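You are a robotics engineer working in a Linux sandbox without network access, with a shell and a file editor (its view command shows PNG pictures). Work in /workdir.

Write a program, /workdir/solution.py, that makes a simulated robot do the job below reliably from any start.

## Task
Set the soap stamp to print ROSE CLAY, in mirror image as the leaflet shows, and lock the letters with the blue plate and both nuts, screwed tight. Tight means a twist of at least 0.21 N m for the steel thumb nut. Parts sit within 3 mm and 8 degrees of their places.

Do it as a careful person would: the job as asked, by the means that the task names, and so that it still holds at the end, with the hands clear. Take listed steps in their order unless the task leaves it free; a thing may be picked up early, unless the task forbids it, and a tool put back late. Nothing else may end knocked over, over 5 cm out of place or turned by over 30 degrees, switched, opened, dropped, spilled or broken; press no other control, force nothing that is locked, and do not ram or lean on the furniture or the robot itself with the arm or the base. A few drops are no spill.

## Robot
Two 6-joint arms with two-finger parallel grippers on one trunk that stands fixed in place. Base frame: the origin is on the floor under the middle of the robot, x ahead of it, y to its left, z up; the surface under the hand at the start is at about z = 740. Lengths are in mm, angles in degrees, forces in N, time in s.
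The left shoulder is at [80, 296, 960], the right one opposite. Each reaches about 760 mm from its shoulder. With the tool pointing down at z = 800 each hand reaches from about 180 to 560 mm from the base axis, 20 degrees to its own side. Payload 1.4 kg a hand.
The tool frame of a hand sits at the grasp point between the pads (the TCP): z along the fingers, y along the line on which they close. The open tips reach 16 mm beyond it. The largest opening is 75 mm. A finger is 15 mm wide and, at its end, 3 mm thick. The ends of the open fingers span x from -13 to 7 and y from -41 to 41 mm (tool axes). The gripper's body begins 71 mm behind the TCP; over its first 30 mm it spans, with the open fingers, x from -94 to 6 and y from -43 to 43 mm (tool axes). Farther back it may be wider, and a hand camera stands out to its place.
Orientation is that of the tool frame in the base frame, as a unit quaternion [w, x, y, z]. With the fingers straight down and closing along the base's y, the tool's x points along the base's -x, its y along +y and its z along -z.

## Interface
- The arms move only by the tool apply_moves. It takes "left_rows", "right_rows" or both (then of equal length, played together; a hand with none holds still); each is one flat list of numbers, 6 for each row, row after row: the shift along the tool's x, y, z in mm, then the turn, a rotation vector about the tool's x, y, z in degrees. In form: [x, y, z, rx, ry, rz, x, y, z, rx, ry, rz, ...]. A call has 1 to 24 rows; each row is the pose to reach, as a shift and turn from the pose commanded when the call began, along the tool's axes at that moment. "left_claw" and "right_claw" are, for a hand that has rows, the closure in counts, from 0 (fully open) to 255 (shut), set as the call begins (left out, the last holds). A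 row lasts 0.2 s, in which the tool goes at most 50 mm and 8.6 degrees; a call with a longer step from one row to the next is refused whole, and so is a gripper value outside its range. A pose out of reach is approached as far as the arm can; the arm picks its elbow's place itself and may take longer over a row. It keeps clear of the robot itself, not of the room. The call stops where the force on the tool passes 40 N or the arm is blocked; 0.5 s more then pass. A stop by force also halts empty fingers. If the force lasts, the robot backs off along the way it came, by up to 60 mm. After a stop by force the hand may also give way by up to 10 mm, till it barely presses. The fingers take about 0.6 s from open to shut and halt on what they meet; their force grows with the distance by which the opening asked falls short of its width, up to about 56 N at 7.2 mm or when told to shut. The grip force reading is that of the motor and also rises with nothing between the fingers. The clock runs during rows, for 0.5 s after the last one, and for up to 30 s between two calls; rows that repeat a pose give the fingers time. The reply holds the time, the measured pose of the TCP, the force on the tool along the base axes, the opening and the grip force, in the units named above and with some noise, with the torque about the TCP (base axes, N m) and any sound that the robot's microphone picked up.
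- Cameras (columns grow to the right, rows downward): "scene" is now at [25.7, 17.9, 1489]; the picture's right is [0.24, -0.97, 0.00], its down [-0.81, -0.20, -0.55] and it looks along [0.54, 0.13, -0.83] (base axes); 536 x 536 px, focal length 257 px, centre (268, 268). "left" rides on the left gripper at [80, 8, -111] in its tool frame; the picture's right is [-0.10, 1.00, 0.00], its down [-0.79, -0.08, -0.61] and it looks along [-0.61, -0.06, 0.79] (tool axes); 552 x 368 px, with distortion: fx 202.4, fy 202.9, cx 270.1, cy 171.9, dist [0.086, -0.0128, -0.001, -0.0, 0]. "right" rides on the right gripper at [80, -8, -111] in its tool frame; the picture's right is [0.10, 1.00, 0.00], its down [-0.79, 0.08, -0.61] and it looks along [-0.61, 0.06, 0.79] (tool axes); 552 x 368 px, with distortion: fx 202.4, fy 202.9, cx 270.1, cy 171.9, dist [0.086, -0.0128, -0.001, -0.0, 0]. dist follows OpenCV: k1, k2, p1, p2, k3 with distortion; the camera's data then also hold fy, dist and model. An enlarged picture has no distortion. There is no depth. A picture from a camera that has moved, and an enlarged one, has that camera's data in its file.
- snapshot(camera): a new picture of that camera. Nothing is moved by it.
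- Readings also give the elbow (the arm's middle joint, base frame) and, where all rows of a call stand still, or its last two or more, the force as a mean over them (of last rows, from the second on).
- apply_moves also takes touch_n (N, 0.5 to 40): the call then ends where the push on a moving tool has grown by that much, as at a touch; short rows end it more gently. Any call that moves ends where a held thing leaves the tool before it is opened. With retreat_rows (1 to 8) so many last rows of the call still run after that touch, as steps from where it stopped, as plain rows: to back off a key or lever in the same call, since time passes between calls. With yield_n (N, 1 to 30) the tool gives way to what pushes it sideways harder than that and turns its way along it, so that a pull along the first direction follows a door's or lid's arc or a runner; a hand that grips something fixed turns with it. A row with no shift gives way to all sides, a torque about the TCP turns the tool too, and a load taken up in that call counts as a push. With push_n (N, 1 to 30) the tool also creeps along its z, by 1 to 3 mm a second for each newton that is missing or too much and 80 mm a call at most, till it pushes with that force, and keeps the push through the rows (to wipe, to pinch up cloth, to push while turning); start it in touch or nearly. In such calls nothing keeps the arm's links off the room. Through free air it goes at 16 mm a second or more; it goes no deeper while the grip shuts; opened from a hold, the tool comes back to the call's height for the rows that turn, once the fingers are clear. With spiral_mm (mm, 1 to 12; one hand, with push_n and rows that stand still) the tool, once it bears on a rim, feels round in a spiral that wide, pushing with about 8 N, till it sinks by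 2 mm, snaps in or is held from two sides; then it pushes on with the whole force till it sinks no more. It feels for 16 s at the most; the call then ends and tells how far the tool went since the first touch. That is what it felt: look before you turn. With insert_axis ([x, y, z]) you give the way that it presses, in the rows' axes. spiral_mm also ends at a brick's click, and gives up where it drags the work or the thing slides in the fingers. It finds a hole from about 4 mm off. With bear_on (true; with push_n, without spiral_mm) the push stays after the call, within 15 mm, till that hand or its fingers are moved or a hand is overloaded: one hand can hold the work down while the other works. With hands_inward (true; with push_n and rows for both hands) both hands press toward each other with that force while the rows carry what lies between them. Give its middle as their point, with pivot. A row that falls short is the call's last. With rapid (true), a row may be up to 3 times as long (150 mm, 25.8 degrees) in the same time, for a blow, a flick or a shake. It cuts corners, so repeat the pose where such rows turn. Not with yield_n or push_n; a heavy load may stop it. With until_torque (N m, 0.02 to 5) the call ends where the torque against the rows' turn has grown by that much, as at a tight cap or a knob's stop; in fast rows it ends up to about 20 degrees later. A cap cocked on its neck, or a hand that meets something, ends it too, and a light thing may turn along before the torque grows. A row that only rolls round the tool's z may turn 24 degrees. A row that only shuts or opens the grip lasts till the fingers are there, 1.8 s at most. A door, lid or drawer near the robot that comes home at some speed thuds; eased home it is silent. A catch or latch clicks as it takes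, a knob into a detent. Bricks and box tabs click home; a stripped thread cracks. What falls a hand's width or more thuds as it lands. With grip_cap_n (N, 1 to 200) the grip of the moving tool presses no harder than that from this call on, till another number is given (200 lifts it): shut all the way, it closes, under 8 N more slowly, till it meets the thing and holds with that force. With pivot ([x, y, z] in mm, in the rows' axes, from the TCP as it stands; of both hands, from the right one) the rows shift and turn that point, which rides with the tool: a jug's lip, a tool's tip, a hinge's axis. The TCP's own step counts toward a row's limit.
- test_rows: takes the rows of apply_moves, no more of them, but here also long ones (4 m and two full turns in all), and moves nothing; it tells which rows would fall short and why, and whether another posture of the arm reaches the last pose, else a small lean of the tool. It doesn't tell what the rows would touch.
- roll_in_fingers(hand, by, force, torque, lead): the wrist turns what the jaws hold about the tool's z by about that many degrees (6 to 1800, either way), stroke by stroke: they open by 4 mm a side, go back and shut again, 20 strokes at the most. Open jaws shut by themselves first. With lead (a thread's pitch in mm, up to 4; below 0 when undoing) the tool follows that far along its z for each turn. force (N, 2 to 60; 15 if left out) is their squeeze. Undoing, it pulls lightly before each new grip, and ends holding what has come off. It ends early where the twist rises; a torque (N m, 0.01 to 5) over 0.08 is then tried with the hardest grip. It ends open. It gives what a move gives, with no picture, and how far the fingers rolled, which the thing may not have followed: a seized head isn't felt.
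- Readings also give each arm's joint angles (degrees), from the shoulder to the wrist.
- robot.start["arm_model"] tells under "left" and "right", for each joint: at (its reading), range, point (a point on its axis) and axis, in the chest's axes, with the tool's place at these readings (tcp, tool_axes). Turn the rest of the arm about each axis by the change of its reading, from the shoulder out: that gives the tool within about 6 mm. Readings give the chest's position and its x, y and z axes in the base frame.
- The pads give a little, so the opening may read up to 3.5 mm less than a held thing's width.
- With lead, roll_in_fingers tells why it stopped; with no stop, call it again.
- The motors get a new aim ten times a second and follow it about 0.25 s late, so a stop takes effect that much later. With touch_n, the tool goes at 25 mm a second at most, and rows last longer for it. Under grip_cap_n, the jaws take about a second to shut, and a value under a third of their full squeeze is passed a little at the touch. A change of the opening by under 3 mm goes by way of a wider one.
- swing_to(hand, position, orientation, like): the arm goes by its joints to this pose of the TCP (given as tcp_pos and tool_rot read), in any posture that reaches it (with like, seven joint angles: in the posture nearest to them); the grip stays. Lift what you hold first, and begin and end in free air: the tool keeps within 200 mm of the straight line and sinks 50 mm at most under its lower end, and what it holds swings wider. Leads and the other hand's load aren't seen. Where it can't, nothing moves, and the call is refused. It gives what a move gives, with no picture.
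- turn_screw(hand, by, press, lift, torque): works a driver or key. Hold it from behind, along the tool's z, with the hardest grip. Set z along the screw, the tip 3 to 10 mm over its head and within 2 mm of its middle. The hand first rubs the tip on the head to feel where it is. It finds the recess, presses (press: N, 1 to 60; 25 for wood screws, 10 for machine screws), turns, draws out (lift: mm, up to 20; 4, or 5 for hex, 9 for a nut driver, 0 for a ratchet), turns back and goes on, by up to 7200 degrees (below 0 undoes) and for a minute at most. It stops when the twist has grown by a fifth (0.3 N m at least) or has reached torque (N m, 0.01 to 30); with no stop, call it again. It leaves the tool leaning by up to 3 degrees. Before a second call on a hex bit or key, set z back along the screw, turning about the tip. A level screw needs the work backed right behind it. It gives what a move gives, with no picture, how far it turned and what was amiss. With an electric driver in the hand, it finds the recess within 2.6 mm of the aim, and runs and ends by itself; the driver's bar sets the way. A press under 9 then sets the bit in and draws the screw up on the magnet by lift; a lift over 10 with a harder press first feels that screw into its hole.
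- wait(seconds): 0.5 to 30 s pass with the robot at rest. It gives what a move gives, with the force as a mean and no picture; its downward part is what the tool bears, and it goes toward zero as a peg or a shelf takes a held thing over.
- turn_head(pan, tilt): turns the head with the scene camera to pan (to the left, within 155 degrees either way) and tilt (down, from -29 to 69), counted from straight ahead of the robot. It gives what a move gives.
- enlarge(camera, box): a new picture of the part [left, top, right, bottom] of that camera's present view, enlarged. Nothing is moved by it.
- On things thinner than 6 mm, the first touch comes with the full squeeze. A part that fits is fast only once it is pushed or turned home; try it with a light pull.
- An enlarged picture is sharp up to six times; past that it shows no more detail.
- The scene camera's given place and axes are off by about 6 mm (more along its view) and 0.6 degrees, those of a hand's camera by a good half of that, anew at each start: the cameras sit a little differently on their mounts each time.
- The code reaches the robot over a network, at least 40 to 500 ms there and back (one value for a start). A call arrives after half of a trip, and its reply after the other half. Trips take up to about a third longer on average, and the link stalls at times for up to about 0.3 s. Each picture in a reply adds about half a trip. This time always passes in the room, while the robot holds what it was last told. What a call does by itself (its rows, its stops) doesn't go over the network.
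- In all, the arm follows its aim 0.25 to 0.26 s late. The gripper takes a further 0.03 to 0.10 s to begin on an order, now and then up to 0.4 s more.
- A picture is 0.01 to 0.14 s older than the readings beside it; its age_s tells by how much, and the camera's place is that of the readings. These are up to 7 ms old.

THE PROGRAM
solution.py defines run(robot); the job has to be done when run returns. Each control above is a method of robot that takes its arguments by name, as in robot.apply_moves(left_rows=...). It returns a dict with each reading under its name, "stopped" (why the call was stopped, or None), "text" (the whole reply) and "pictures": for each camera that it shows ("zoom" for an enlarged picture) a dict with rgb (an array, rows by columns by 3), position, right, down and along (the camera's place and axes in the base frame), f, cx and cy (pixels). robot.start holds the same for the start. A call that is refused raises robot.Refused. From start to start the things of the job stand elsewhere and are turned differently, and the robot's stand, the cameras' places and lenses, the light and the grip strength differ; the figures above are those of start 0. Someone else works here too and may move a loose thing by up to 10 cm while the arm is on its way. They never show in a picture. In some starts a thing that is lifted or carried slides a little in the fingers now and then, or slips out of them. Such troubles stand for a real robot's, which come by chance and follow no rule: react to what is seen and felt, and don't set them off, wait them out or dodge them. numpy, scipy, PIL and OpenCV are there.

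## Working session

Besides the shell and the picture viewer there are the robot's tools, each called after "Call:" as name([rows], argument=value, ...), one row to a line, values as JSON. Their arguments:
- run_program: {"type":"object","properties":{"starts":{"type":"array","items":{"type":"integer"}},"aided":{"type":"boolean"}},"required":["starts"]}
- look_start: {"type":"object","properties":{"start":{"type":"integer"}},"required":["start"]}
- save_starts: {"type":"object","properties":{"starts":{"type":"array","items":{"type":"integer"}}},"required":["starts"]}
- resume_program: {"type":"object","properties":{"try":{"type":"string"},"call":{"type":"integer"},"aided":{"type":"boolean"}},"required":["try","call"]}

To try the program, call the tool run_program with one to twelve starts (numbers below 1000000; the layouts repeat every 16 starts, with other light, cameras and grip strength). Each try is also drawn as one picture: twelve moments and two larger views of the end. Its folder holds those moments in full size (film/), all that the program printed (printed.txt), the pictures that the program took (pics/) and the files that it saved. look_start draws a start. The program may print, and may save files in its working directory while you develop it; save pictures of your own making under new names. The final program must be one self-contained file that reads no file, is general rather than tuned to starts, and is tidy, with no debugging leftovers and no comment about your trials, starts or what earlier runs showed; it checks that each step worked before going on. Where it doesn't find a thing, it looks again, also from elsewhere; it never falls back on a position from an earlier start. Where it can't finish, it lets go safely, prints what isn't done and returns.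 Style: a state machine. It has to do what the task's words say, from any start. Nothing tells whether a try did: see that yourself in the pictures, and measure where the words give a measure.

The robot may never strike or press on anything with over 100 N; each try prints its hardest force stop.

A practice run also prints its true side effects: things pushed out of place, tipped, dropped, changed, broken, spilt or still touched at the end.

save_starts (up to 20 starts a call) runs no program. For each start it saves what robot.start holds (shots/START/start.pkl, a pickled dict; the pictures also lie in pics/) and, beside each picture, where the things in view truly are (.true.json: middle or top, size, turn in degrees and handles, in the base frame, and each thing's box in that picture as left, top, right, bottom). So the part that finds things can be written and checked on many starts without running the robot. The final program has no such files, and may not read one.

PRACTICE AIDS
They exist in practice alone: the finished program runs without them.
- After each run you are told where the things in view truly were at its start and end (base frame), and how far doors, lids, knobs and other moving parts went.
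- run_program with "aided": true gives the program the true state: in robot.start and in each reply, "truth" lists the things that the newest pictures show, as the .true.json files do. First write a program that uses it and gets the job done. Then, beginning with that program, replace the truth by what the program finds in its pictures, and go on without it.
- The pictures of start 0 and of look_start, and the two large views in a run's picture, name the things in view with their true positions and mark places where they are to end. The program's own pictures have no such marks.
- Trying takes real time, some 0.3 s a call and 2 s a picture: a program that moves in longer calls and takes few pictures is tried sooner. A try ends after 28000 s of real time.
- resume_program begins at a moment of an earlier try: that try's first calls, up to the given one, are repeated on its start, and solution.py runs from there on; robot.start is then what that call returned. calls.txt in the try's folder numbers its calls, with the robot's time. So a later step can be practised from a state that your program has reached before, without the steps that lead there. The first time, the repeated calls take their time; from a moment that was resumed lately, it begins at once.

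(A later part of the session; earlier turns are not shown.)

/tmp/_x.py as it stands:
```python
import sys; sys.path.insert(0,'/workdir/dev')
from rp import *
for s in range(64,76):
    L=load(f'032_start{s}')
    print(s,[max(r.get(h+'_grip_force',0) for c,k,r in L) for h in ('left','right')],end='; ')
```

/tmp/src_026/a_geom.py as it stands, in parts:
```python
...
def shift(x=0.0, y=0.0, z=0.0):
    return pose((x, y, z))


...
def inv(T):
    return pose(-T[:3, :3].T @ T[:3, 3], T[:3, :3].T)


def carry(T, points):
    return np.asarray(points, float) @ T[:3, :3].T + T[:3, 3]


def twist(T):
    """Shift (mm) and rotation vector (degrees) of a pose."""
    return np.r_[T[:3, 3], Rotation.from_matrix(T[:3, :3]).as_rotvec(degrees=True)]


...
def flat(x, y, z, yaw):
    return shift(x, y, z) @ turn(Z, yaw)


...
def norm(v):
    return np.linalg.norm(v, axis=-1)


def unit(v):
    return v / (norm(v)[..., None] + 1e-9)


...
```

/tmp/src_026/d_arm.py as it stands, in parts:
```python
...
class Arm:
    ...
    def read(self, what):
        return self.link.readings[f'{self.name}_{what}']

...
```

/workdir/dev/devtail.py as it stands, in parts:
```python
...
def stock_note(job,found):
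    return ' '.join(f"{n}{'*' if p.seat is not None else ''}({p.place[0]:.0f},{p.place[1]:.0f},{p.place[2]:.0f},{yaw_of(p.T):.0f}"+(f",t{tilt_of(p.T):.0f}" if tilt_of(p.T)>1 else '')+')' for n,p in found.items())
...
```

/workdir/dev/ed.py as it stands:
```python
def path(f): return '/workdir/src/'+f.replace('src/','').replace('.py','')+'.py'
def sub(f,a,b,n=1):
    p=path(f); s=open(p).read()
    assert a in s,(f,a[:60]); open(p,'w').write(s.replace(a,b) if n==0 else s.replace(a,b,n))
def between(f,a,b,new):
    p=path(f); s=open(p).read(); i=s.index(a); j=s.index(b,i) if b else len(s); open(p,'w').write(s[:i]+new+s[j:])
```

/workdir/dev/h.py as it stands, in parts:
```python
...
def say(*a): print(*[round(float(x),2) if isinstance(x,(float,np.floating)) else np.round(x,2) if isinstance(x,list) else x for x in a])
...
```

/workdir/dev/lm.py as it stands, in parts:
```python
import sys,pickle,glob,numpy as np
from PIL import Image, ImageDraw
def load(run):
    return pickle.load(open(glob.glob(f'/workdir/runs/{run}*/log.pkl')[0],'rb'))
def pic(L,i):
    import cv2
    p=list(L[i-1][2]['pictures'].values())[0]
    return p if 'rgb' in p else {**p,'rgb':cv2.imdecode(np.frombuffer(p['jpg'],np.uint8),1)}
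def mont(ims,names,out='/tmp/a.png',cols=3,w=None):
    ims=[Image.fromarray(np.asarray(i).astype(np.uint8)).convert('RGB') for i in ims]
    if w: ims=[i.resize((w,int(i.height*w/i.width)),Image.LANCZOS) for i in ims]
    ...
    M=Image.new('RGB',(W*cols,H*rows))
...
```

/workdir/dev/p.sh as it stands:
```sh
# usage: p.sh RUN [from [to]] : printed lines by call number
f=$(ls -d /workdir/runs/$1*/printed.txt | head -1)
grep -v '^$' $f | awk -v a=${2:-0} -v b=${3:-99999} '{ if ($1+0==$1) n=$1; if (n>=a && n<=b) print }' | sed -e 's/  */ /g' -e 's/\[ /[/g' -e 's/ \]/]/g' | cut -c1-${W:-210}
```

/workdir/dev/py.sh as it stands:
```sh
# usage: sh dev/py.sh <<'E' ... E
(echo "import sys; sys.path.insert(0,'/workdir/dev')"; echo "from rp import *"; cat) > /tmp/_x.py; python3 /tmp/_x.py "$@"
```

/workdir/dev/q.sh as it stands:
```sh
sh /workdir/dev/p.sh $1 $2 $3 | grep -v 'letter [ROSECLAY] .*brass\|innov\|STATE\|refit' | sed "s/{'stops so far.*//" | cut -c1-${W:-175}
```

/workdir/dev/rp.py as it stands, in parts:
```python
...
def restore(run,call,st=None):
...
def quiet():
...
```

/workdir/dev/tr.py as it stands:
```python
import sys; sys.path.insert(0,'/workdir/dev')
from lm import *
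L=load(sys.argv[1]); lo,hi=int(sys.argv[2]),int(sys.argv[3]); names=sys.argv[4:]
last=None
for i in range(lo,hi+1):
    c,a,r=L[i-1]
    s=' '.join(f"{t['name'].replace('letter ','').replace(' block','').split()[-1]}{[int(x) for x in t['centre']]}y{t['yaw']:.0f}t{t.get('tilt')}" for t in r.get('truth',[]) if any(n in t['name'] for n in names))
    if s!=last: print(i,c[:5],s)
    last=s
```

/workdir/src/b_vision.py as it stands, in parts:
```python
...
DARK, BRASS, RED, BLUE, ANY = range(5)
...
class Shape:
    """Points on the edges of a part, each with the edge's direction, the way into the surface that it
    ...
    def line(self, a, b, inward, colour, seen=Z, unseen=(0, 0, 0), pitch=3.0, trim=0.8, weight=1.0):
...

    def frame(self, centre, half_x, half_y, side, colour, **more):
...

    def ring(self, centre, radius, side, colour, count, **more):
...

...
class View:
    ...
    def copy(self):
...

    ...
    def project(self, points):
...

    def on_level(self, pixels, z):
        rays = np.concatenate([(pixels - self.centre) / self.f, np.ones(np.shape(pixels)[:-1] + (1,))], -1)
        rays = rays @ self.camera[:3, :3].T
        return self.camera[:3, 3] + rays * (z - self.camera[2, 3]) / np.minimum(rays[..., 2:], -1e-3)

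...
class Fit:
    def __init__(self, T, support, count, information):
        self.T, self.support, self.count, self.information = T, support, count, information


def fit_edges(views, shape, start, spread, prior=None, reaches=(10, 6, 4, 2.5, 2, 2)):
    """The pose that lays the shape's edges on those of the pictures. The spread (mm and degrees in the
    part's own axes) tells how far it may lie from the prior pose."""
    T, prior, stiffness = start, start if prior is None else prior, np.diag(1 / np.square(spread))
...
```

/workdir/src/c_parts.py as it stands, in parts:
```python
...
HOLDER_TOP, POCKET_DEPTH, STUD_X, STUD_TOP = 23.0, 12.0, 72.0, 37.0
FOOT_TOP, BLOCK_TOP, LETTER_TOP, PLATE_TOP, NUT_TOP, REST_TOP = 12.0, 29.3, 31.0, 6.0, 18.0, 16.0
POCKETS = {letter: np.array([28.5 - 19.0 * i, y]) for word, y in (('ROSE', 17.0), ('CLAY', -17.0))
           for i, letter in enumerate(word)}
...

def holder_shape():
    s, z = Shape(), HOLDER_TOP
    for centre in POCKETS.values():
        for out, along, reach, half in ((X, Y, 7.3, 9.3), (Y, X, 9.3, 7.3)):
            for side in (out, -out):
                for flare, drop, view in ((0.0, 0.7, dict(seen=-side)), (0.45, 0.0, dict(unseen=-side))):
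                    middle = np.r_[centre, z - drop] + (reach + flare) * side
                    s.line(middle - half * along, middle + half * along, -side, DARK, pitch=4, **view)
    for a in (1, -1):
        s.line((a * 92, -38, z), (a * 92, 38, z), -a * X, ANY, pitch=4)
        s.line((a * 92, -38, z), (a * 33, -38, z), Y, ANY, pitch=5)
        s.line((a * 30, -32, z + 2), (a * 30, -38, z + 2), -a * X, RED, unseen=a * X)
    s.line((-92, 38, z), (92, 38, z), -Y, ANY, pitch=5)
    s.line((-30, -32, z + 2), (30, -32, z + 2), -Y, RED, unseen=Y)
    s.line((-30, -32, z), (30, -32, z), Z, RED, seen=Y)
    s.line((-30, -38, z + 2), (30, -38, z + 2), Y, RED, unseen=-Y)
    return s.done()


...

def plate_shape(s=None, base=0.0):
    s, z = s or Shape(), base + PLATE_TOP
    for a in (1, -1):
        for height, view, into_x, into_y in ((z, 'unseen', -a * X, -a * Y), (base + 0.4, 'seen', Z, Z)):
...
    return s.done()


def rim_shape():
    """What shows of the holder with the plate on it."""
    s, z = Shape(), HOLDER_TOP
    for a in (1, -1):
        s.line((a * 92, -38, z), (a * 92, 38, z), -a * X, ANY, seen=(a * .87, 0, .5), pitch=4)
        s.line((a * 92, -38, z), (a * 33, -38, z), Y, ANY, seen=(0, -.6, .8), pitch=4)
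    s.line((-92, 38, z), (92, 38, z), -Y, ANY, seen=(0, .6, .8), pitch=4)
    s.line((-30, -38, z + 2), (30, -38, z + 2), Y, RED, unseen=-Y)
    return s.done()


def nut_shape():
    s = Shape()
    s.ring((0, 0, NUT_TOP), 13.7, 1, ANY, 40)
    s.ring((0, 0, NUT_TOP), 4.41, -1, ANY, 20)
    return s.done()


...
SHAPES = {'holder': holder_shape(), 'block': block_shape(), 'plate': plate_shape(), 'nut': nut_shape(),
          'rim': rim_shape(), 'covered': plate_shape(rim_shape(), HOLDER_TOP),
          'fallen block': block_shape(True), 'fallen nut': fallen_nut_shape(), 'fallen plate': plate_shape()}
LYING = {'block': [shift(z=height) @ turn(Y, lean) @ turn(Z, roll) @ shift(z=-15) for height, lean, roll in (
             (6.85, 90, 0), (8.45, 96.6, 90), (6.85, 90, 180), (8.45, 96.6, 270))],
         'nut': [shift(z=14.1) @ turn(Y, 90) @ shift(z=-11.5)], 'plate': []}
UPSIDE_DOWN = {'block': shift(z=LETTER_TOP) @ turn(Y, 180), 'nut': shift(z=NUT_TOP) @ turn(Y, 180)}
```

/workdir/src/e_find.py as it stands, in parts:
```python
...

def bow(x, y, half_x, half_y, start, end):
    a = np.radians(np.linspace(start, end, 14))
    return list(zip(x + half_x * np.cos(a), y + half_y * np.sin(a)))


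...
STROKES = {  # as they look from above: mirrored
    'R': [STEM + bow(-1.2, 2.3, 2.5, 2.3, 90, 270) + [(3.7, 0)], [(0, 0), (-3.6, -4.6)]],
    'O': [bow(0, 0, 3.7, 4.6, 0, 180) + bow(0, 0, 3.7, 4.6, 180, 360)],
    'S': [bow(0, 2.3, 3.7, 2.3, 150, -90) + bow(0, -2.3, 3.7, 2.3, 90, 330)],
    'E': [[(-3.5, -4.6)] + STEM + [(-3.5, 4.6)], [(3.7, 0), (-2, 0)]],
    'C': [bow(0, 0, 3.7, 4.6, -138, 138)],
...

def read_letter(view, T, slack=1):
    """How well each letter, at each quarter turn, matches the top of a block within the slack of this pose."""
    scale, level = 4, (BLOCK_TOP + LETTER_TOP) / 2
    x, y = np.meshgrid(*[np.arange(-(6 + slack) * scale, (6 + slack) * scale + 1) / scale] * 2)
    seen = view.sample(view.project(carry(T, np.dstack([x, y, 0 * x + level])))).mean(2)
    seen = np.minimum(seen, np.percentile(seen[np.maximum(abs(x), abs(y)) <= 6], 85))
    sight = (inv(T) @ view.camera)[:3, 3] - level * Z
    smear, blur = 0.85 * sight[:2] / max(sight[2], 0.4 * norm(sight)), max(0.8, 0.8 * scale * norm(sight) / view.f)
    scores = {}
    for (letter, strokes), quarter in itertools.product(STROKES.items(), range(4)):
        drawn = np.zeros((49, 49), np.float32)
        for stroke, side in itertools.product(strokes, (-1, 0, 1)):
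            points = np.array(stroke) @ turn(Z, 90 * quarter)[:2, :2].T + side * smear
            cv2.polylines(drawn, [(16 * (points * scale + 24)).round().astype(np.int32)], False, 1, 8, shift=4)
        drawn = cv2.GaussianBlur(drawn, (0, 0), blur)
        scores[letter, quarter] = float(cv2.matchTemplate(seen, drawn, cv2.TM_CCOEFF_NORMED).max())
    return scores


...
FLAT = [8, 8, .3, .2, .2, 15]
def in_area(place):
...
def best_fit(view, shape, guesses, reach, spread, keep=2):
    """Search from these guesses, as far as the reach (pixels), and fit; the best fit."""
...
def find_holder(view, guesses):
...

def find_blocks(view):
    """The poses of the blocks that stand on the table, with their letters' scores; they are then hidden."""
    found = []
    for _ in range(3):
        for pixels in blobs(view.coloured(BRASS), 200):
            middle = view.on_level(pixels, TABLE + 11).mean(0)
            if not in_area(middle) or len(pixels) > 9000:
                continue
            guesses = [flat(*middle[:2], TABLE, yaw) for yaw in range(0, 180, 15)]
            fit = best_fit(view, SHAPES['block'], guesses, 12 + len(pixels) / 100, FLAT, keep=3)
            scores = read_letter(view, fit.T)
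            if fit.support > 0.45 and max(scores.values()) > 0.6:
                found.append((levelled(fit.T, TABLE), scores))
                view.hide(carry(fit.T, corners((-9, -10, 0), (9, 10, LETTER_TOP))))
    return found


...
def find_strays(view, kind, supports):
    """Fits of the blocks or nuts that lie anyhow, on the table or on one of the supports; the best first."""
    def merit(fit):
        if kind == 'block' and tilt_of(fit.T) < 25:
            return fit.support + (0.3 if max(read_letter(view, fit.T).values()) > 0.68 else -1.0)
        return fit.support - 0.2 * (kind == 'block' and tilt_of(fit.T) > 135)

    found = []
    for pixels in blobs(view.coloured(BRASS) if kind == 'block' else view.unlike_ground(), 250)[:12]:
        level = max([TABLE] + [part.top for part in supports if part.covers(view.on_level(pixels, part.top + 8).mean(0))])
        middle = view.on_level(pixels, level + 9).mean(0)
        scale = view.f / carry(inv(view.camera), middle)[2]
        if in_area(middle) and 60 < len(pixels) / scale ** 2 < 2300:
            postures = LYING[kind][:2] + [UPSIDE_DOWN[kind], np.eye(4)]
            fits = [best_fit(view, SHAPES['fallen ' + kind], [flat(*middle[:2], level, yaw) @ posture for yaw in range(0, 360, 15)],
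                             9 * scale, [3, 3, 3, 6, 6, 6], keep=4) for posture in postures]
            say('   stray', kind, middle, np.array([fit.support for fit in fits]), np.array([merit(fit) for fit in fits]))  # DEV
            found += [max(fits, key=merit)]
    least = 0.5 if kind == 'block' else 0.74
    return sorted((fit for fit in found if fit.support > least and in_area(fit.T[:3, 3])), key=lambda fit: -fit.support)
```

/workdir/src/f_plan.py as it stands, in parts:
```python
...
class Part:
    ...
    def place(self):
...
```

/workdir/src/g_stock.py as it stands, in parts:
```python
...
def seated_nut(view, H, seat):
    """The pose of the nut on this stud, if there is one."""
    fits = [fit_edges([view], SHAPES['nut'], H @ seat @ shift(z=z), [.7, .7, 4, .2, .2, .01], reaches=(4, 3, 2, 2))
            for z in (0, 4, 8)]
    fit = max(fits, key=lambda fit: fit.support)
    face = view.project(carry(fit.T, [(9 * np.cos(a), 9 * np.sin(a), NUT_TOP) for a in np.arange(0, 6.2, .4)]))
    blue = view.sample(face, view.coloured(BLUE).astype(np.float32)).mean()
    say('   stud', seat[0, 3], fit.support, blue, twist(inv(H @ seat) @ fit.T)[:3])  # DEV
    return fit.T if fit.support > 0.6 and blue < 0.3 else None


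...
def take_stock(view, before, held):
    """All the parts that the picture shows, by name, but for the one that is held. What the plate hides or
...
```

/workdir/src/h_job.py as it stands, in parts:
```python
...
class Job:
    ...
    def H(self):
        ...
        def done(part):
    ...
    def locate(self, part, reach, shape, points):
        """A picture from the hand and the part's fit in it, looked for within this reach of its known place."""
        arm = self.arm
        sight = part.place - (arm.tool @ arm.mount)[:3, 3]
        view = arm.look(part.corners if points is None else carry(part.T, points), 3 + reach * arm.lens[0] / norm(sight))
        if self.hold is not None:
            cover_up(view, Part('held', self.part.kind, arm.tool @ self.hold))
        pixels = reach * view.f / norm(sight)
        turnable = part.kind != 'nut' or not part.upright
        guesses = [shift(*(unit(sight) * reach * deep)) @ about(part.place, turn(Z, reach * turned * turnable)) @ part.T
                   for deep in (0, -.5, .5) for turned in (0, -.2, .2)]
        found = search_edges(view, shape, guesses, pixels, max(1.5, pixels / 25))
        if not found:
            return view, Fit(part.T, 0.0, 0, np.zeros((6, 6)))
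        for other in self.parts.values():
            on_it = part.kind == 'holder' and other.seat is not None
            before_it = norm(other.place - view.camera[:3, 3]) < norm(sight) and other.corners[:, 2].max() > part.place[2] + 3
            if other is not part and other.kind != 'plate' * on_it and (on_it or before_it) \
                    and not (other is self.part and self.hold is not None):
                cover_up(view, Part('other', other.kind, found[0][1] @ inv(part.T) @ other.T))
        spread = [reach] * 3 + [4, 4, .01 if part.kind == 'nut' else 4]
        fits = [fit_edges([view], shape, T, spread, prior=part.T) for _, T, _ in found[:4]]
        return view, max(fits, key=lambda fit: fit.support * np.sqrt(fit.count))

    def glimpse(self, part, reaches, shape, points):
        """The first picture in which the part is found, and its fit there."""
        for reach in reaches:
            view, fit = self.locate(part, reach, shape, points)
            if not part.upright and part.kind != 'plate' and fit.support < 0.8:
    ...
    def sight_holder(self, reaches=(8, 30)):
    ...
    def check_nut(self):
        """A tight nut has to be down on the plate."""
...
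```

```bash
cd /workdir && sed -n 1,60p dev/h.py | grep -n "def " ; python3 dev/lm.py 032_start74 2 700 289; cp /tmp/a.png /tmp/a1.png; python3 dev/lm.py 032_start72 2 700 354; cp /tmp/a.png /tmp/a2.png; python3 dev/lm.py 032_start70 3 500 204 206 222; python3 - <<'E'
import cv2,numpy as np
a=[cv2.imread(f'/tmp/{n}.png') for n in ('a1','a2','a')]
top=np.hstack([a[0][:,:700],a[1][:,:700]]); b=a[2][:,:1400]
cv2.imwrite('/tmp/b.png',np.vstack([top,b]))
E
W=200 sh dev/p.sh 032_start70 186 207 | cut -c1-250; python3 dev/tr.py 032_start70 186 207 'letter l block'
```

```text
5:def say(*a): print(*[round(float(x),2) if isinstance(x,(float,np.floating)) else np.round(x,2) if isinstance(x,list) else x for x in a])
6:def trace(*a): pass
9:def camT(p): 
11:def mkview(p,white=(130,120,95)): return View(p,camT(p),np.array(white,np.float32))
12:def draw(p,view,fit,k=2,crop=None,shape=None):
24:def truth(L,i,name):
28:def state(L,i):
31:def toolT(r,h):
33:def resid(fits,shape):
42:def replay(L,i0):
44:    def link(c,**k):
186 301.3s l n7 {} [369.6 94.4 760.1] err [-0.4 1.1 0.3] [0.3 0.3 0.3] F [0.4 -0.2 0.1] op 17.0 {'stops so far': 2}
187 302.8s l n4 {} [371.7 92.4 758.2] err [1.7 -0.9 7.4] [0. -0. 0.2] F [-2.5 1. 3.9] op 17.0 {'stops so far': 2}
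187 TOUCH [-1.57 0.88 1.14 -0.09 -0. -0.16]
188 304.0s l n2 {} [371.6 92.3 759.] err [-0.1 -0.1 0.9] [-0.1 -0.2 0.] F [-0.6 -0.2 -0.3] op 17.0 {'stops so far': 2}
189 306.3s l n7 {'left_claw': 133} [371.6 92.4 793.9] err [-0.2 0. -1.9] [0.1 0.1 -0.] F [-0.3 -0.3 -0.7] op 36.0 {'stops so far': 2}
189 STATE survey L
190 310.1s l n15 {'left_claw': 0} [250.9 478.8 958.2] err [0.9 -1.2 -1.9] [-0.2 0.1 -0.1] F [1.4 0.9 -0.8] op 75.0 {'stops so far': 2}
200 plate 0.99 [141.03 -232.96 16.54 0.82 0.1 90.65] home 0.2 [-0.58 0.08 -0.88 0.08 -0.12 0.08]
200 SURVEY K(473,343,740,-88) T(604,343,740,-89) holder(471,201,740,-12) rest(563,-55,740,79) plate(563,-55,756,79) R*(503,212,751,-12) O*(484,216,751,-12) S*(465,220,751,-12) E*(447,224,751,-12) C*(4
200 STATE decide L
200 MOVE L left 0.08 tilt 20.0 None
200 STATE pick L
201 320.4s l n15 {'left_claw': 133} [373.9 77.4 807.8] err [-0.3 -0.5 0.4] [-0.3 0.1 -0.3] F [-0.1 0.2 0.8] op 36.0 {'stops so far': 2}
202 sight L 15 0.34 66 [2.53 12.58 1.23 4.5 0.21 -3.76]
203 sight L 40 0.47 74 [35.39 -5.82 -47.29 4.31 -1.81 -3.04]
205 sight L 15 0.32 66 [11.47 11.95 -10.26 1.28 0.15 -3.1]
206 sight L 40 0.36 74 [19.09 -2.91 -25.54 4.55 -0.44 -2.49]
pick: L is not where it was
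206 STATE recover L
207 326.2s l n7 {'left_claw': 99} [374.1 78.7 849.7] err [-0.1 0.9 -1.8] [-0. 0.3 -0.1] F [3.7 -2.3 -1.1] op 46.1 {'stops so far': 2}
207 STATE survey L
186 apply l[371, 90, 748]y109t89
187 apply l[373, 89, 747]y74t90
188 apply l[373, 89, 747]y73t90
189 apply l[373, 89, 747]y-62t90Traceback (most recent call last):
  File "/workdir/dev/lm.py", line 21, in <module>
    mont([pic(L,i)['rgb'] for i in idx],idx,cols=int(sys.argv[2]),w=int(sys.argv[3]) or None)
          ~~~^^^^^
  File "/workdir/dev/lm.py", line 7, in pic
    p=list(L[i-1][2]['pictures'].values())[0]
      ~~~~~~~~~~~~~~~~~~~~~~~~~~~~~~~~~~~~^^^
IndexError: list index out of range
Traceback (most recent call last):
  File "<stdin>", line 4, in <module>
ValueError: all the input array dimensions except for the concatenation axis must match exactly, but along dimension 1, the array at index 0 has size 1400 and the array at index 1 has size 700
```

View /tmp/b.png

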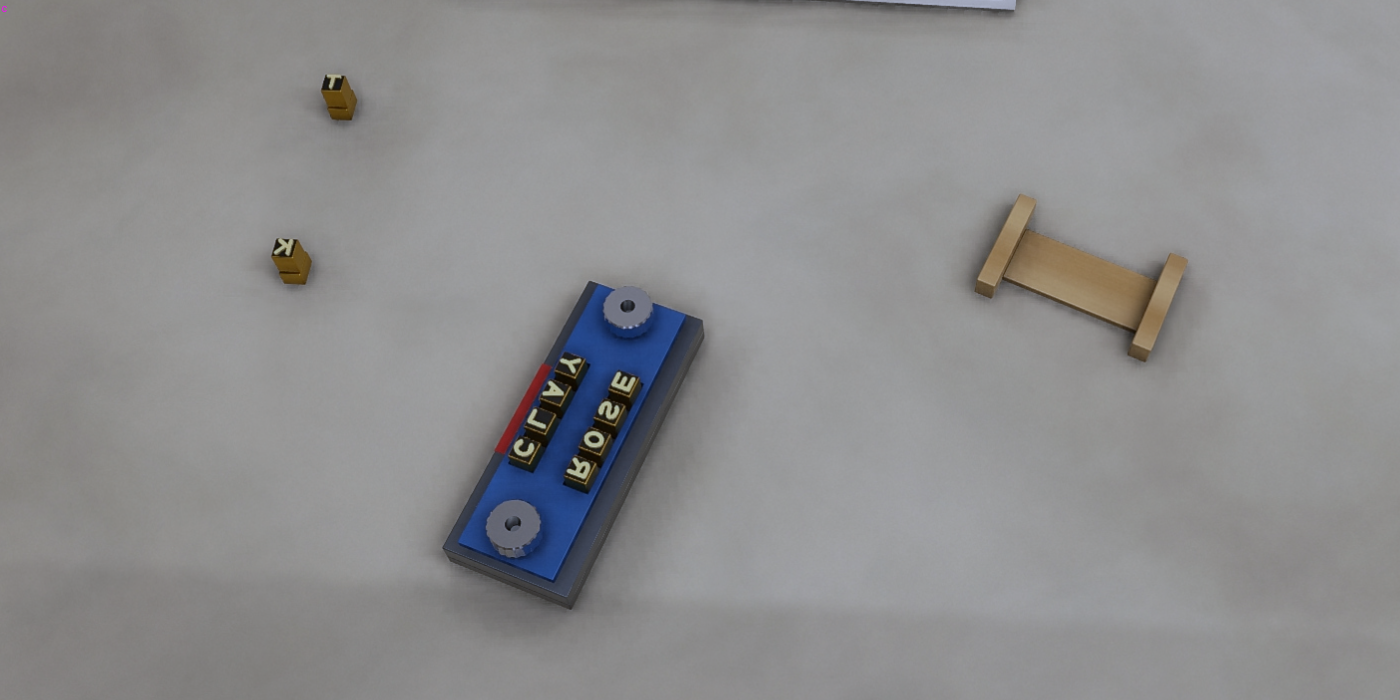

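```bash
cd /workdir && sh dev/py.sh <<'E'
A=load('032_start74');B=load('032_start72');C=load('032_start70')
v=ov(C,200); c=v.project(np.array([372,90,750.])).astype(int)
im=(v.rgb[c[1]-70:c[1]+70,c[0]-105:c[0]+105]*140).clip(0,255).astype(np.uint8)
mont([pic(A,289)['rgb'],pic(B,354)['rgb'],pic(C,202)['rgb'],im],[289,354,202,200],cols=2,w=600)
quiet()
for T,s in find_blocks(v.copy()):
    if norm(T[:2,3]-(372,90))<40: print(twist(T),sorted(s.items(),key=lambda x:-x[1])[:3], fit_edges([v],SHAPES['block'],T,FLAT).support)
for f in find_strays(v,'block',[]):
    if norm(f.T[:2,3]-(372,90))<40: print(twist(f.T),f.support)
E
```

```text
[382.24  80.99 740.     0.     0.    34.75] [(('L', 0), 0.6474913358688354), (('T', 3), 0.5043484568595886), (('L', 1), 0.4504009485244751)] 0.5121397752317952
[388.77  73.82 747.34 -90.99  52.55  90.92] 0.9591959362680261
```

View /tmp/a.png

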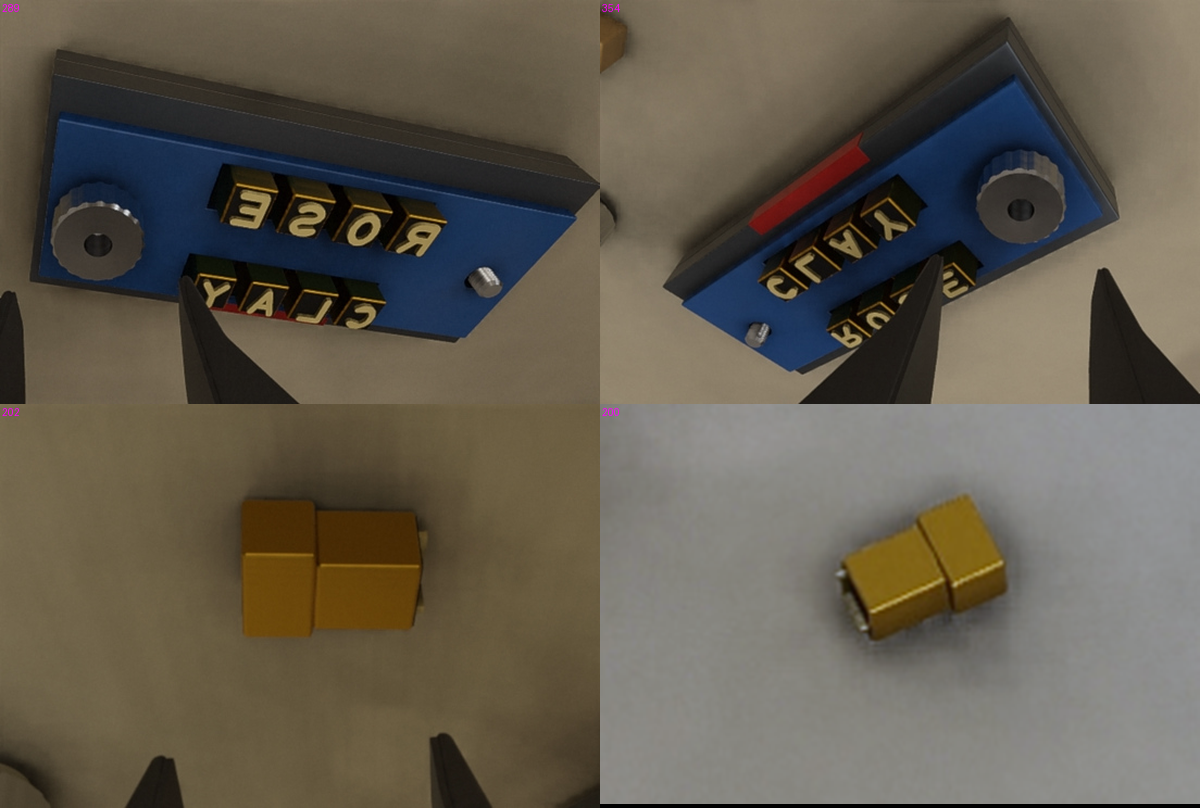

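```bash
cd /workdir && python3 - <<'E'
import sys; sys.path.insert(0,'dev')
from ed import *
sub('src/b_vision.py','''    def on_level(self, pixels, z):''','''    def scale(self, place):
        """Pixels to the millimetre at this place."""
        return self.f / carry(inv(self.camera), place)[2]

    def on_level(self, pixels, z):''')
sub('src/g_stock.py','''    fits = [fit_edges([view], SHAPES['nut'], H @ seat @ shift(z=z), [.7, .7, 4, .2, .2, .01], reaches=(4, 3, 2, 2))
            for z in (0, 4, 8)]''','''    reaches = np.geomspace(max(4.0, 2.5 * view.scale(H[:3, 3])), 2, 5)
    fits = [fit_edges([view], SHAPES['nut'], H @ seat @ shift(z=z), [1, 1, 4, .2, .2, .01], reaches=reaches)
            for z in (0, 4, 8)]''')
sub('src/e_find.py','''def find_blocks(view):''','''def fallen_fit(view, kind, place, posture):
    """The best fit of a part that lies in this posture near this place, turned anyhow."""
    guesses = [flat(*place, yaw) @ posture for yaw in range(0, 360, 15)]
    return best_fit(view, SHAPES['fallen ' + kind], guesses, 9 * view.scale(place), [3, 3, 3, 6, 6, 6], keep=4)


def find_blocks(view):''')
sub('src/e_find.py','''            if fit.support > 0.45 and max(scores.values()) > 0.6:
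''','''            rivals = (fallen_fit(view, 'block', middle - 11 * Z, posture) for posture in LYING['block'][:2])
            if fit.support > 0.45 and max(scores.values()) > 0.6 \\
                    and (fit.support > 0.8 or all(rival.support < max(0.75, fit.support + 0.1) for rival in rivals)):
''')
between('src/e_find.py','''        scale = view.f / carry(inv(view.camera), middle)[2]''','''            say('   stray\'''','''        if in_area(middle) and 60 < len(pixels) / view.scale(middle) ** 2 < 2300:
            postures = LYING[kind][:2] + [UPSIDE_DOWN[kind], np.eye(4)]
            fits = [fallen_fit(view, kind, middle - 9 * Z, posture) for posture in postures]
''')
E
sh dev/mk.sh; sh dev/py.sh <<'E'
import h
C=load('032_start70'); quiet()
v=ov(C,200); j=restore('032_start70',189)
print(stock_note(None,take_stock(v,j.parts,None)))
h.say=lambda *a: print(*[np.round(x,2) if not isinstance(x,str) else x for x in a]) if 'stud' in a[0] else None
for run in ('032_start74','032_start72','032_start66','032_start64'):
  S=pickle.load(open(glob.glob(f'/workdir/runs/{run}*/snaps.pkl')[0],'rb'))
  for s in S:
    if s['state']=='check_nut':
        j=restore(run,s['call'],'check_nut')
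        try: j.check_nut()
        except Trouble as t: print(t)
        except AssertionError as t: print('replay',t)
E
```

```text
K(473,343,740,-89) T(603,343,740,-89) holder(471,201,740,-12) rest(563,-55,740,79) plate(563,-55,756,79) R*(503,212,751,-12) O*(484,216,751,-12) S*(465,220,751,-12) E*(447,224,751,-12) C*(496,179,751,-12) A(624,425,740,12) Y(407,-11,740,-105) nut 1(356,-57,740,-0) nut 2(473,58,740,0) L(385,74,744,122,t88)
   stud -72.0 0.47 0.0 [0.5  0.17 2.87]
the nut is not seen down on the plate
   stud -72.0 0.94 0.0 [-0.06 -0.41 -0.  ]
   stud 72.0 0.97 0.0 [ 0.36 -0.49 -0.36]
   stud -72.0 0.94 0.0 [-0.01 -0.31  0.18]
   stud -72.0 0.35 0.0 [ 0.48 -0.02  1.17]
the nut is not seen down on the plate
   stud -72.0 0.96 0.0 [ 0.28  0.43 -0.78]
   stud 72.0 0.89 0.0 [ 0.8   0.05 -0.46]
   stud -72.0 0.97 0.0 [ 0.21  0.44 -0.74]
   stud -72.0 0.92 0.0 [-0.02  0.3   1.04]
   stud 72.0 0.9 0.0 [-0.4   0.57 -0.05]
   stud -72.0 0.9 0.0 [0.08 0.45 0.4 ]
   stud 72.0 0.91 0.0 [-0.38  0.39  0.3 ]
   stud 72.0 0.33 0.0 [-0.02  0.07  2.8 ]
the nut is not seen down on the plate
   stud 72.0 0.87 0.0 [-0.34  0.39  0.07]
   stud -72.0 0.86 0.0 [0.23 0.4  0.77]
   stud 72.0 0.92 0.0 [-0.35  0.57 -0.11]
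   stud 72.0 0.94 0.0 [ 0.55 -0.    0.7 ]
   stud -72.0 0.91 0.0 [ 0.6  -0.13  0.41]
   stud 72.0 0.93 0.0 [ 0.63 -0.13  0.39]
```

```bash
cd /workdir && sh dev/py.sh <<'E'
import h
ims=[]
for run,c in (('032_start74',289),('032_start72',354),('032_start66',797)):
    j=restore(run,c,'check_nut'); h.say=lambda *a: print(*[np.round(x,2) if not isinstance(x,str) else x for x in a])
    v=j.sight_holder(); im=(v.rgb*140).clip(0,255).astype(np.uint8).copy()
    for sh,T in ((SHAPES['covered'],j.H),(SHAPES['nut'],j.H@j.part.seat)):
        for p in v.project(carry(T,sh.at)): cv2.circle(im,tuple(p.round().astype(int)),1,(0,255,0),-1)
    ims.append(im)
mont(ims,[1,2,3],cols=2,w=700)
E
```

```text
sight holder 8 0.69 176 [-3.64  2.63  4.64  2.38  0.03 -0.02]
   innovation [-3.55  1.15 -4.82  1.99 -1.31  0.02]
   refit 0.62 [-2.86 -0.31  0.    0.    0.    0.03] errors [-7.33 13.28 -9.05  2.96  5.99  0.26] 
sight holder 8 0.83 159 [-4.   -0.61  1.09 -1.07 -0.52 -0.21]
   innovation [ 3.36  3.78 -0.5  -0.01  1.19  0.21]
   refit 0.68 [-3.46  0.3   0.    0.    0.    0.01] errors [ 2.6  10.57  1.33  3.48 -4.23  2.89] 
sight holder 8 0.84 136 [ 3.17  3.43 -4.48  2.88 -0.43 -0.25]
   innovation [-0.19  3.05  4.06 -1.59  2.44  0.25]
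   refit 0.86 [ 3.07  0.1   0.    0.    0.   -0.  ] errors [-0.22 -1.55 -1.06  1.42  0.02 -3.97] 
```

View /tmp/a.png

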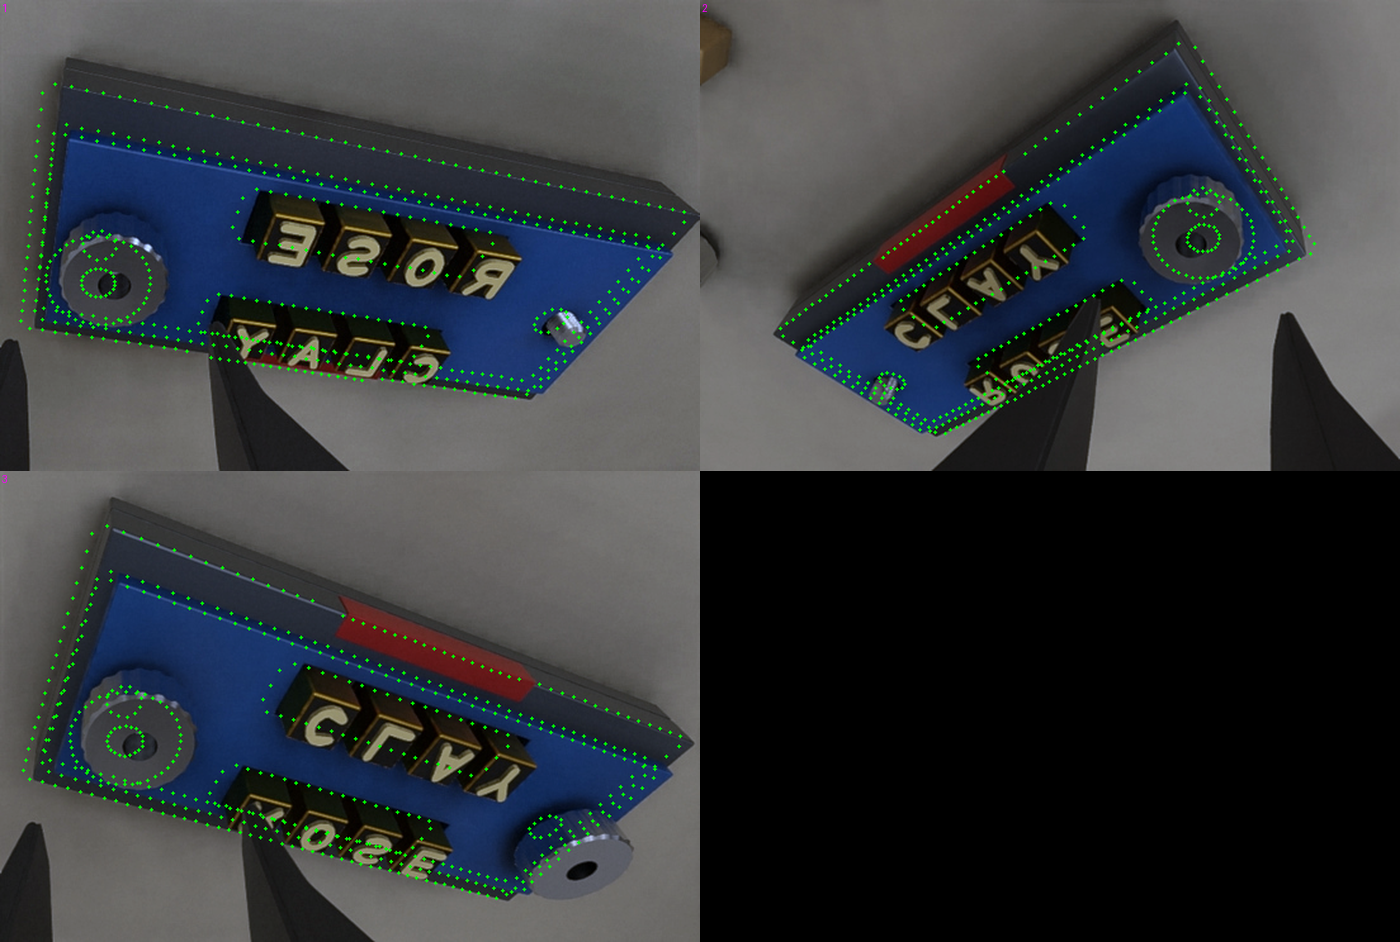

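```bash
cd /workdir && python3 - <<'E'
import sys; sys.path.insert(0,'dev')
from ed import *
sub('src/h_job.py','''        fits = [fit_edges([view], shape, T, spread, prior=part.T) for _, T, _ in found[:4]]
        return view, max(fits, key=lambda fit: fit.support * np.sqrt(fit.count))
''','''        fits = [fit_edges([view], shape, T, spread, prior=part.T) for _, T, _ in found[:4]]
        if part.kind == 'holder':  # one of its short edges is easily taken for the next
            best = max(fits, key=Fit.merit)
            fits += [fit_edges([view], shape, best.T @ shift(x), spread, prior=part.T) for x in (-4.5, 4.5)]
            if max(fits, key=Fit.merit).merit() > best.merit() * 1.02: say('ALIAS', best.support, max(fits, key=Fit.merit).support, twist(inv(best.T) @ max(fits, key=Fit.merit).T))  # DEV
        return view, max(fits, key=Fit.merit)
''')
sub('src/b_vision.py','''T, support, count, information


def fit_edges''','''T, support, count, information

    def merit(self):
        return self.support * np.sqrt(self.count)


def fit_edges''')
E
sh dev/mk.sh; cat > /tmp/t.py <<'E'
import h
h.say=lambda *a: print(*[np.round(x,2) if not isinstance(x,str) else x for x in a]) if 'ALIAS' in a[0] or ('stud' in a[0] and a[2]<.8) else None
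for n in range(64,76):
  run=f'032_start{n}'; print(n)
  S=pickle.load(open(glob.glob(f'/workdir/runs/{run}*/snaps.pkl')[0],'rb'))
  for s in S:
    if s['state']=='check_nut':
        j=restore(run,s['call'],'check_nut')
        try: j.check_nut()
        except Trouble as t: print(t)
        except AssertionError as t: print('replay',t)
E
sh dev/py.sh < /tmp/t.py; grep -h "refit" runs/032_start*/printed.txt | awk '{print $3}' | sort -n | awk '{a[NR]=$1} END{print NR, a[1],a[5],a[int(NR*.02)],a[int(NR*.1)],a[int(NR/2)]}'
```

```text
64
65
66
   stud 72.0 0.42 0.0 [-0.5  -0.24  2.98]
the nut is not seen down on the plate
ALIAS 0.81 0.89 [-5.5   2.33 -3.2   1.86 -0.36 -0.22]
   stud 72.0 0.33 0.33 [-0.07 -0.08  8.06]
the nut is not seen down on the plate
ALIAS 0.81 0.91 [-5.12  2.39 -3.25  1.79 -0.33 -0.23]
   stud 72.0 0.3 0.19 [-0.23 -0.17  2.53]
the nut is not seen down on the plate
67
68
   stud 72.0 0.31 0.44 [0.02 0.07 8.01]
the nut is not seen down on the plate
69
the nut is not seen down on the plate
ALIAS 0.88 0.97 [ 0.19 -0.34  0.84  0.19 -0.83 -0.37]
70
71
72
   stud -72.0 0.35 0.0 [ 0.48 -0.02  1.17]
the nut is not seen down on the plate
   stud -72.0 0.4 0.0 [-0.19  0.02  4.98]
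the nut is not seen down on the plate
73
ALIAS 0.81 0.94 [-4.01  2.14 -2.94  1.78  0.1   0.06]
   stud 72.0 0.34 0.0 [0.37 0.03 0.86]
the nut is not seen down on the plate
74
   stud -72.0 0.47 0.0 [0.5  0.17 2.87]
the nut is not seen down on the plate
ALIAS 0.68 0.7 [-3.88  2.46  3.69  1.97  0.12 -0.04]
replay (309, 'wait', 'apply_moves')
75
ALIAS 0.87 0.88 [ 0.09  0.1  -0.17  0.03 -0.09 -0.05]
757 0.6 0.64 0.68 0.78 0.91
```

```bash
cd /workdir && python3 - <<'E'
import sys; sys.path.insert(0,'dev')
from ed import *
s=open('src/e_find.py').read()
a=s.index('def bow('); b=s.index('def read_letter')
strokes=s[a:b]; open('src/e_find.py','w').write(s[:a]+s[b:])
sub('src/c_parts.py','def holder_shape():',strokes+'def holder_shape():')
between('src/c_parts.py','def plate_shape(','def rim_shape','''def plate_shape(s=None, base=0.0):
    s, z = s or Shape(), base + PLATE_TOP
    for a in (1, -1):
        for height, view, into_x, into_y in ((z, 'unseen', -a * X, -a * Y), (base + 0.4, 'seen', Z, Z)):
            s.line((a * 88, -29, height), (a * 88, 29, height), into_x, BLUE, pitch=4, **{view: a * X})
            s.line((-88, a * 29, height), (88, a * 29, height), into_y, BLUE, pitch=4, **{view: a * Y})
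        if not base:
            s.frame((0, a * 17, z), 37, 7.45, -1, BLUE, pitch=4)
        s.ring((a * STUD_X, 0, z), 4.65, -1, BLUE, 12)
    return s.done()


def covered_shape():
    """The holder with the plate on it and the letters standing through the plate's windows."""
    s = plate_shape(rim_shape(), HOLDER_TOP)
    for letter, centre in POCKETS.items():
        for stroke in STROKES[letter]:
            run = np.r_[0, np.cumsum(norm(np.diff(stroke, axis=0)))]
            points = np.array([(*(centre + [np.interp(d, run, axis) for axis in np.transpose(stroke)]), HOLDER_TOP - POCKET_DEPTH)
                               for d in np.linspace(0, run[-1], int(run[-1] / 2.2) + 1)])
            for (a, b), side in itertools.product(zip(points[::2], points[1::2]), (1, -1)):
                out = side * np.cross(unit(b - a), Z)
                for z, view in ((BLOCK_TOP + 0.5, 'seen'), (LETTER_TOP, 'unseen')):
                    s.line(a + out + z * Z, b + out + z * Z, out, DARK, trim=0, pitch=99, **{view: out})
    return s.done()


''')
sub('src/c_parts.py',"'covered': plate_shape(rim_shape(), HOLDER_TOP)","'covered': covered_shape()")
between('src/h_job.py',"        if part.kind == 'holder':  # one of","        return view, max(fits, key=Fit.merit)","")
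sub('src/h_job.py','''            if other is not part and other.kind != 'plate' * on_it and (on_it or before_it) \\
                    and not (other is self.part and self.hold is not None):
''','''            in_shape = on_it and shape is SHAPES['covered'] and other.kind != 'nut'
            held = other is self.part and self.hold is not None
            if other is not part and (on_it or before_it) and not in_shape and not held:
''')
E
sh dev/mk.sh; sed -i "s/if 'ALIAS' in a\[0\] or ('stud' in a\[0\] and a\[2\]<.8) else None/if a[0]=='sight' or ('stud' in a[0] and a[2]<.8) else None/; s/range(64,76)/(66,68,72,73,74)/" /tmp/t.py; sh dev/py.sh < /tmp/t.py
```

```text
66
sight holder 8 0.85 242 [ 0.04 -1.33  1.69 -0.98  0.71  0.53]
sight holder 8 0.75 261 [ 0.71 -1.8   1.45 -0.63 -0.59 -0.36]
sight holder 8 0.86 228 [ 0.49 -3.09  1.8  -1.08 -0.2  -0.36]
sight holder 8 0.76 261 [ 0.87 -0.32  1.99 -0.65 -0.64 -0.23]
sight holder 8 0.79 261 [ 0.17 -0.98  1.49 -0.6  -0.44 -0.23]
sight holder 8 0.79 263 [ 0.35 -0.83  1.7  -0.75 -0.62 -0.34]
sight holder 8 0.86 229 [ 1.11 -2.75  2.27 -1.29 -0.27 -0.24]
sight holder 8 0.8 255 [-0.22 -0.13  1.71 -0.71 -0.53 -0.17]
68
sight holder 8 0.82 310 [ 0.35  0.82  0.29  0.78  0.09 -0.16]
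sight holder 8 0.76 285 [ 0.4   0.72  1.62  0.93 -0.16 -0.05]
sight holder 8 0.85 287 [ 0.91  0.75  0.42  0.51 -0.12 -0.19]
72
sight holder 8 0.81 249 [-0.18  0.22 -0.23 -0.38  0.38  0.22]
sight holder 8 0.82 240 [-1.39 -0.76 -0.19 -0.22  0.51 -0.12]
sight holder 8 0.79 224 [0.52 0.16 0.26 0.25 0.17 0.31]
sight holder 8 0.79 207 [ 4.52  3.56 -4.52  0.44 -0.04 -0.1 ]
73
sight holder 8 0.88 287 [-0.19 -1.35  0.54  0.09 -0.05 -0.41]
sight holder 8 0.85 267 [ 0.25 -0.88  1.35  0.5  -0.37 -0.42]
sight holder 8 0.82 267 [-0.28 -1.6   0.15  0.07 -0.02 -0.33]
74
sight holder 8 0.72 297 [ 3.8  -2.54 -2.52 -0.11 -0.1  -0.02]
sight holder 8 0.74 303 [-0.35 -0.84 -3.16 -0.33 -0.19  0.08]
sight holder 8 0.76 252 [ 0.11  0.79  0.13  0.29  0.1  -0.14]
sight holder 8 0.75 273 [ 3.69  0.21  1.25  0.52 -0.08  0.41]
```

```bash
cd /workdir && sh dev/py.sh <<'E'
import h
h.say=lambda *a: print(*[np.round(x,2) if not isinstance(x,str) else x for x in a]) if 'stud' in a[0] or 'plate' in a[0] else None
for run,c in (('032_start66',374),('032_start72',344),('032_start69',342),('032_start74',301),('032_start73',366)):
    L=load(run); v=ov(L,c); j=restore(run,c-3)
    f=find_holder(v,[j.H]); print(run,round(f.support,2),f.count,twist(f.T).round(1))
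    print(stock_note(None,take_stock(v,j.parts,None))[-110:])
E
W=220 sh dev/q.sh 032_start64 107 114;  W=220 sh dev/q.sh 032_start69 37 43; W=220 sh dev/q.sh 032_start69 372 380
```

```text
032_start66 0.9 335 [426.1 121.7 733.4  -0.1   0.3 -48.3]
   stud 72.0 0.32 0.56 [-0.05  0.1   8.62]
   stud -72.0 0.87 0.0 [-0.07 -0.21  1.43]
,-48) L*(420,103,751,-48) A*(407,118,751,-48) Y*(394,132,751,-48) nut 1*(378,175,770,-48) nut 2(625,-30,740,0)
032_start72 0.84 354 [ 449.4 -120.9  740.5    0.2    0.4   65. ]
   stud 72.0 0.36 0.88 [-0.09  0.14  6.43]
   stud -72.0 0.86 0.0 [0.16 0.25 1.54]
,65) L*(469,-119,751,65) A*(461,-137,751,65) Y*(453,-154,751,65) nut 1*(419,-186,771,65) nut 2(563,-61,740,-0)
032_start69 0.91 335 [413.8 -98.1 745.6  -0.1   0.8 -17.6]
   stud 72.0 0.4 0.38 [-0.01  0.17 -0.18]
   stud -72.0 0.91 0.0 [-0.49  0.63  3.15]
8) L*(418,-117,751,-18) A*(400,-111,751,-18) Y*(381,-106,751,-18) nut 1*(345,-76,772,-18) nut 2(512,173,740,0)
032_start74 0.82 355 [453.7 147.7 743.1   0.1   0.4 145.7]
   stud 72.0 0.4 0.85 [-0.13  0.09  0.16]
   stud -72.0 0.85 0.0 [ 0.15 -0.19  0.47]
146) L*(455,167,751,146) A*(471,156,751,146) Y*(487,146,751,146) nut 1*(513,107,769,146) nut 2(333,-104,740,0)
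032_start73 0.87 319 [431.2 170.1 725.7   0.    0.8 -20.2]
   stud 72.0 0.3 0.5 [-0.33  0.48  0.28]
   stud -72.0 0.86 0.0 [-0.31 -0.28  3.16]
) L*(434,151,751,-20) A*(416,157,751,-20) Y*(399,164,751,-20) nut 1*(363,195,772,-20) nut 2(211,95,754,88,t84)
107 sight holder 8 0.98 164 [-0.96 -0.24 -0.04 0.1 -0.14 -0.06]
107 MOVE S left 2.53 tilt 30.0 None
108 160.3s l n18 {'left_claw': 133} [620.1 165.3 798.7] err [-1.7 1.4 -8.9] [0.2 1.1 -0.1] F [9.2 -3.2 -0.6] op 36.0 
109 sight S 15 0.91 74 [0.89 -1.99 0.85 -0.18 -0.86 1.44]
110 162.7s l n6 {} [626.4 163. 776.8] err [-2. 1.7 -2.3] [0.1 0.5 -0.1] F [3.3 -0.8 -0.3] op 36.0 
111 163.8s l n2 {} [628.5 162.2 777.6] err [-0.1 1.1 2.3] [-0. 0. -0.] F [-4.1 0.9 0.4] op 36.0 
112 164.8s l n2 {} [622.4 163.7 763.3] err [-4.2 2.1 -7.7] [0.3 1.2 0.] F [4.2 -1.2 -0.9] op 36.0 
pick: the hand does not get down to S
113 165.9s l n2 {} [621.6 164.4 760.6] err [-0.8 0.7 -2.7] [0. 0. 0.] F [2.5 -1.1 -1.3] op 36.0 
114 168.4s l n8 {'left_claw': 99} [614.3 166. 844.3] err [-2.8 0.9 -3.2] [0.2 0.6 -0.] F [-10.1 3.4 -2.7] op 46.0 
37 sight holder 8 0.77 186 [-0.2 -0.66 0.66 0.43 0.1 -0.5]
37 MOVE O left 1.16 tilt 30.0 None
38 50.4s l n20 {'left_claw': 133} [624.9 428. 806.1] err [-1.1 0.4 -1.3] [0.1 0.5 0.2] F [3.7 1.2 0.5] op 35.9 
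39 sight O 15 0.89 59 [-3.11 -1.69 -6.12 -0.27 -0.76 2.29]
40 52.9s l n7 {} [629.4 427.8 778.6] err [1.6 0.4 4.4] [0.2 -0.3 0.] F [1.1 0.7 0.7] op 35.9 
41 54.0s l n2 {} [622.8 426.8 765.] err [-2.2 -0.5 -3.7] [-0.1 0.5 0.1] F [2.8 1. -0.7] op 35.9 
42 55.0s l n2 {} [630.1 428.9 780.3] err [1.3 0.6 3.6] [0.3 -0.5 0.1] F [-2.3 -0.5 0.4] op 35.9 
pick: the hand does not get down to O
43 57.7s l n9 {'left_claw': 99} [630.3 428.4 848.] err [0.8 -0.1 -0.2] [0.2 -0.2 0.] F [11.8 3. 1.] op 46.0 
372 sight nut 2 15 0.97 60 [-0.26 0.47 1.31 -0.03 -0.29 0.]
372 MOVE nut 2 right 0.0 tilt 10.0 None
373 676.1s l n20 {'left_claw': 0} [250.1 480.3 957.9] err [0.1 0.3 -2.2] [-0.3 0.3 0.] F [2.5 -0.2 -2.5] op 74.9 
374 680.2s r n17 {'right_claw': 85} [269.3 21.9 808.2] err [0.2 1.2 1.2] [0.1 0.1 0.2] F [-0.1 0.4 0.8] op 49.9 
375 sight nut 2 15 0.13 60 [-10.64 -4.18 -2.01 0. -0.76 -0.]
376 sight nut 2 40 0.39 60 [1.84 34.04 20.77 0. 0.14 -0.]
378 sight nut 2 15 0.14 60 [6.55 -4.19 -7.08 0.04 0.6 -0.]
379 sight nut 2 40 0.44 52 [-10.09 13.76 41.7 -0.49 0.17 0.]
pick: nut 2 is not where it was
380 685.7s r n8 {'right_claw': 51} [268. 19.7 849.5] err [-1.2 -1.2 -2.7] [-0.2 0.4 0.2] F [-0.7 -0.5 -0.8] op 60.1 
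```

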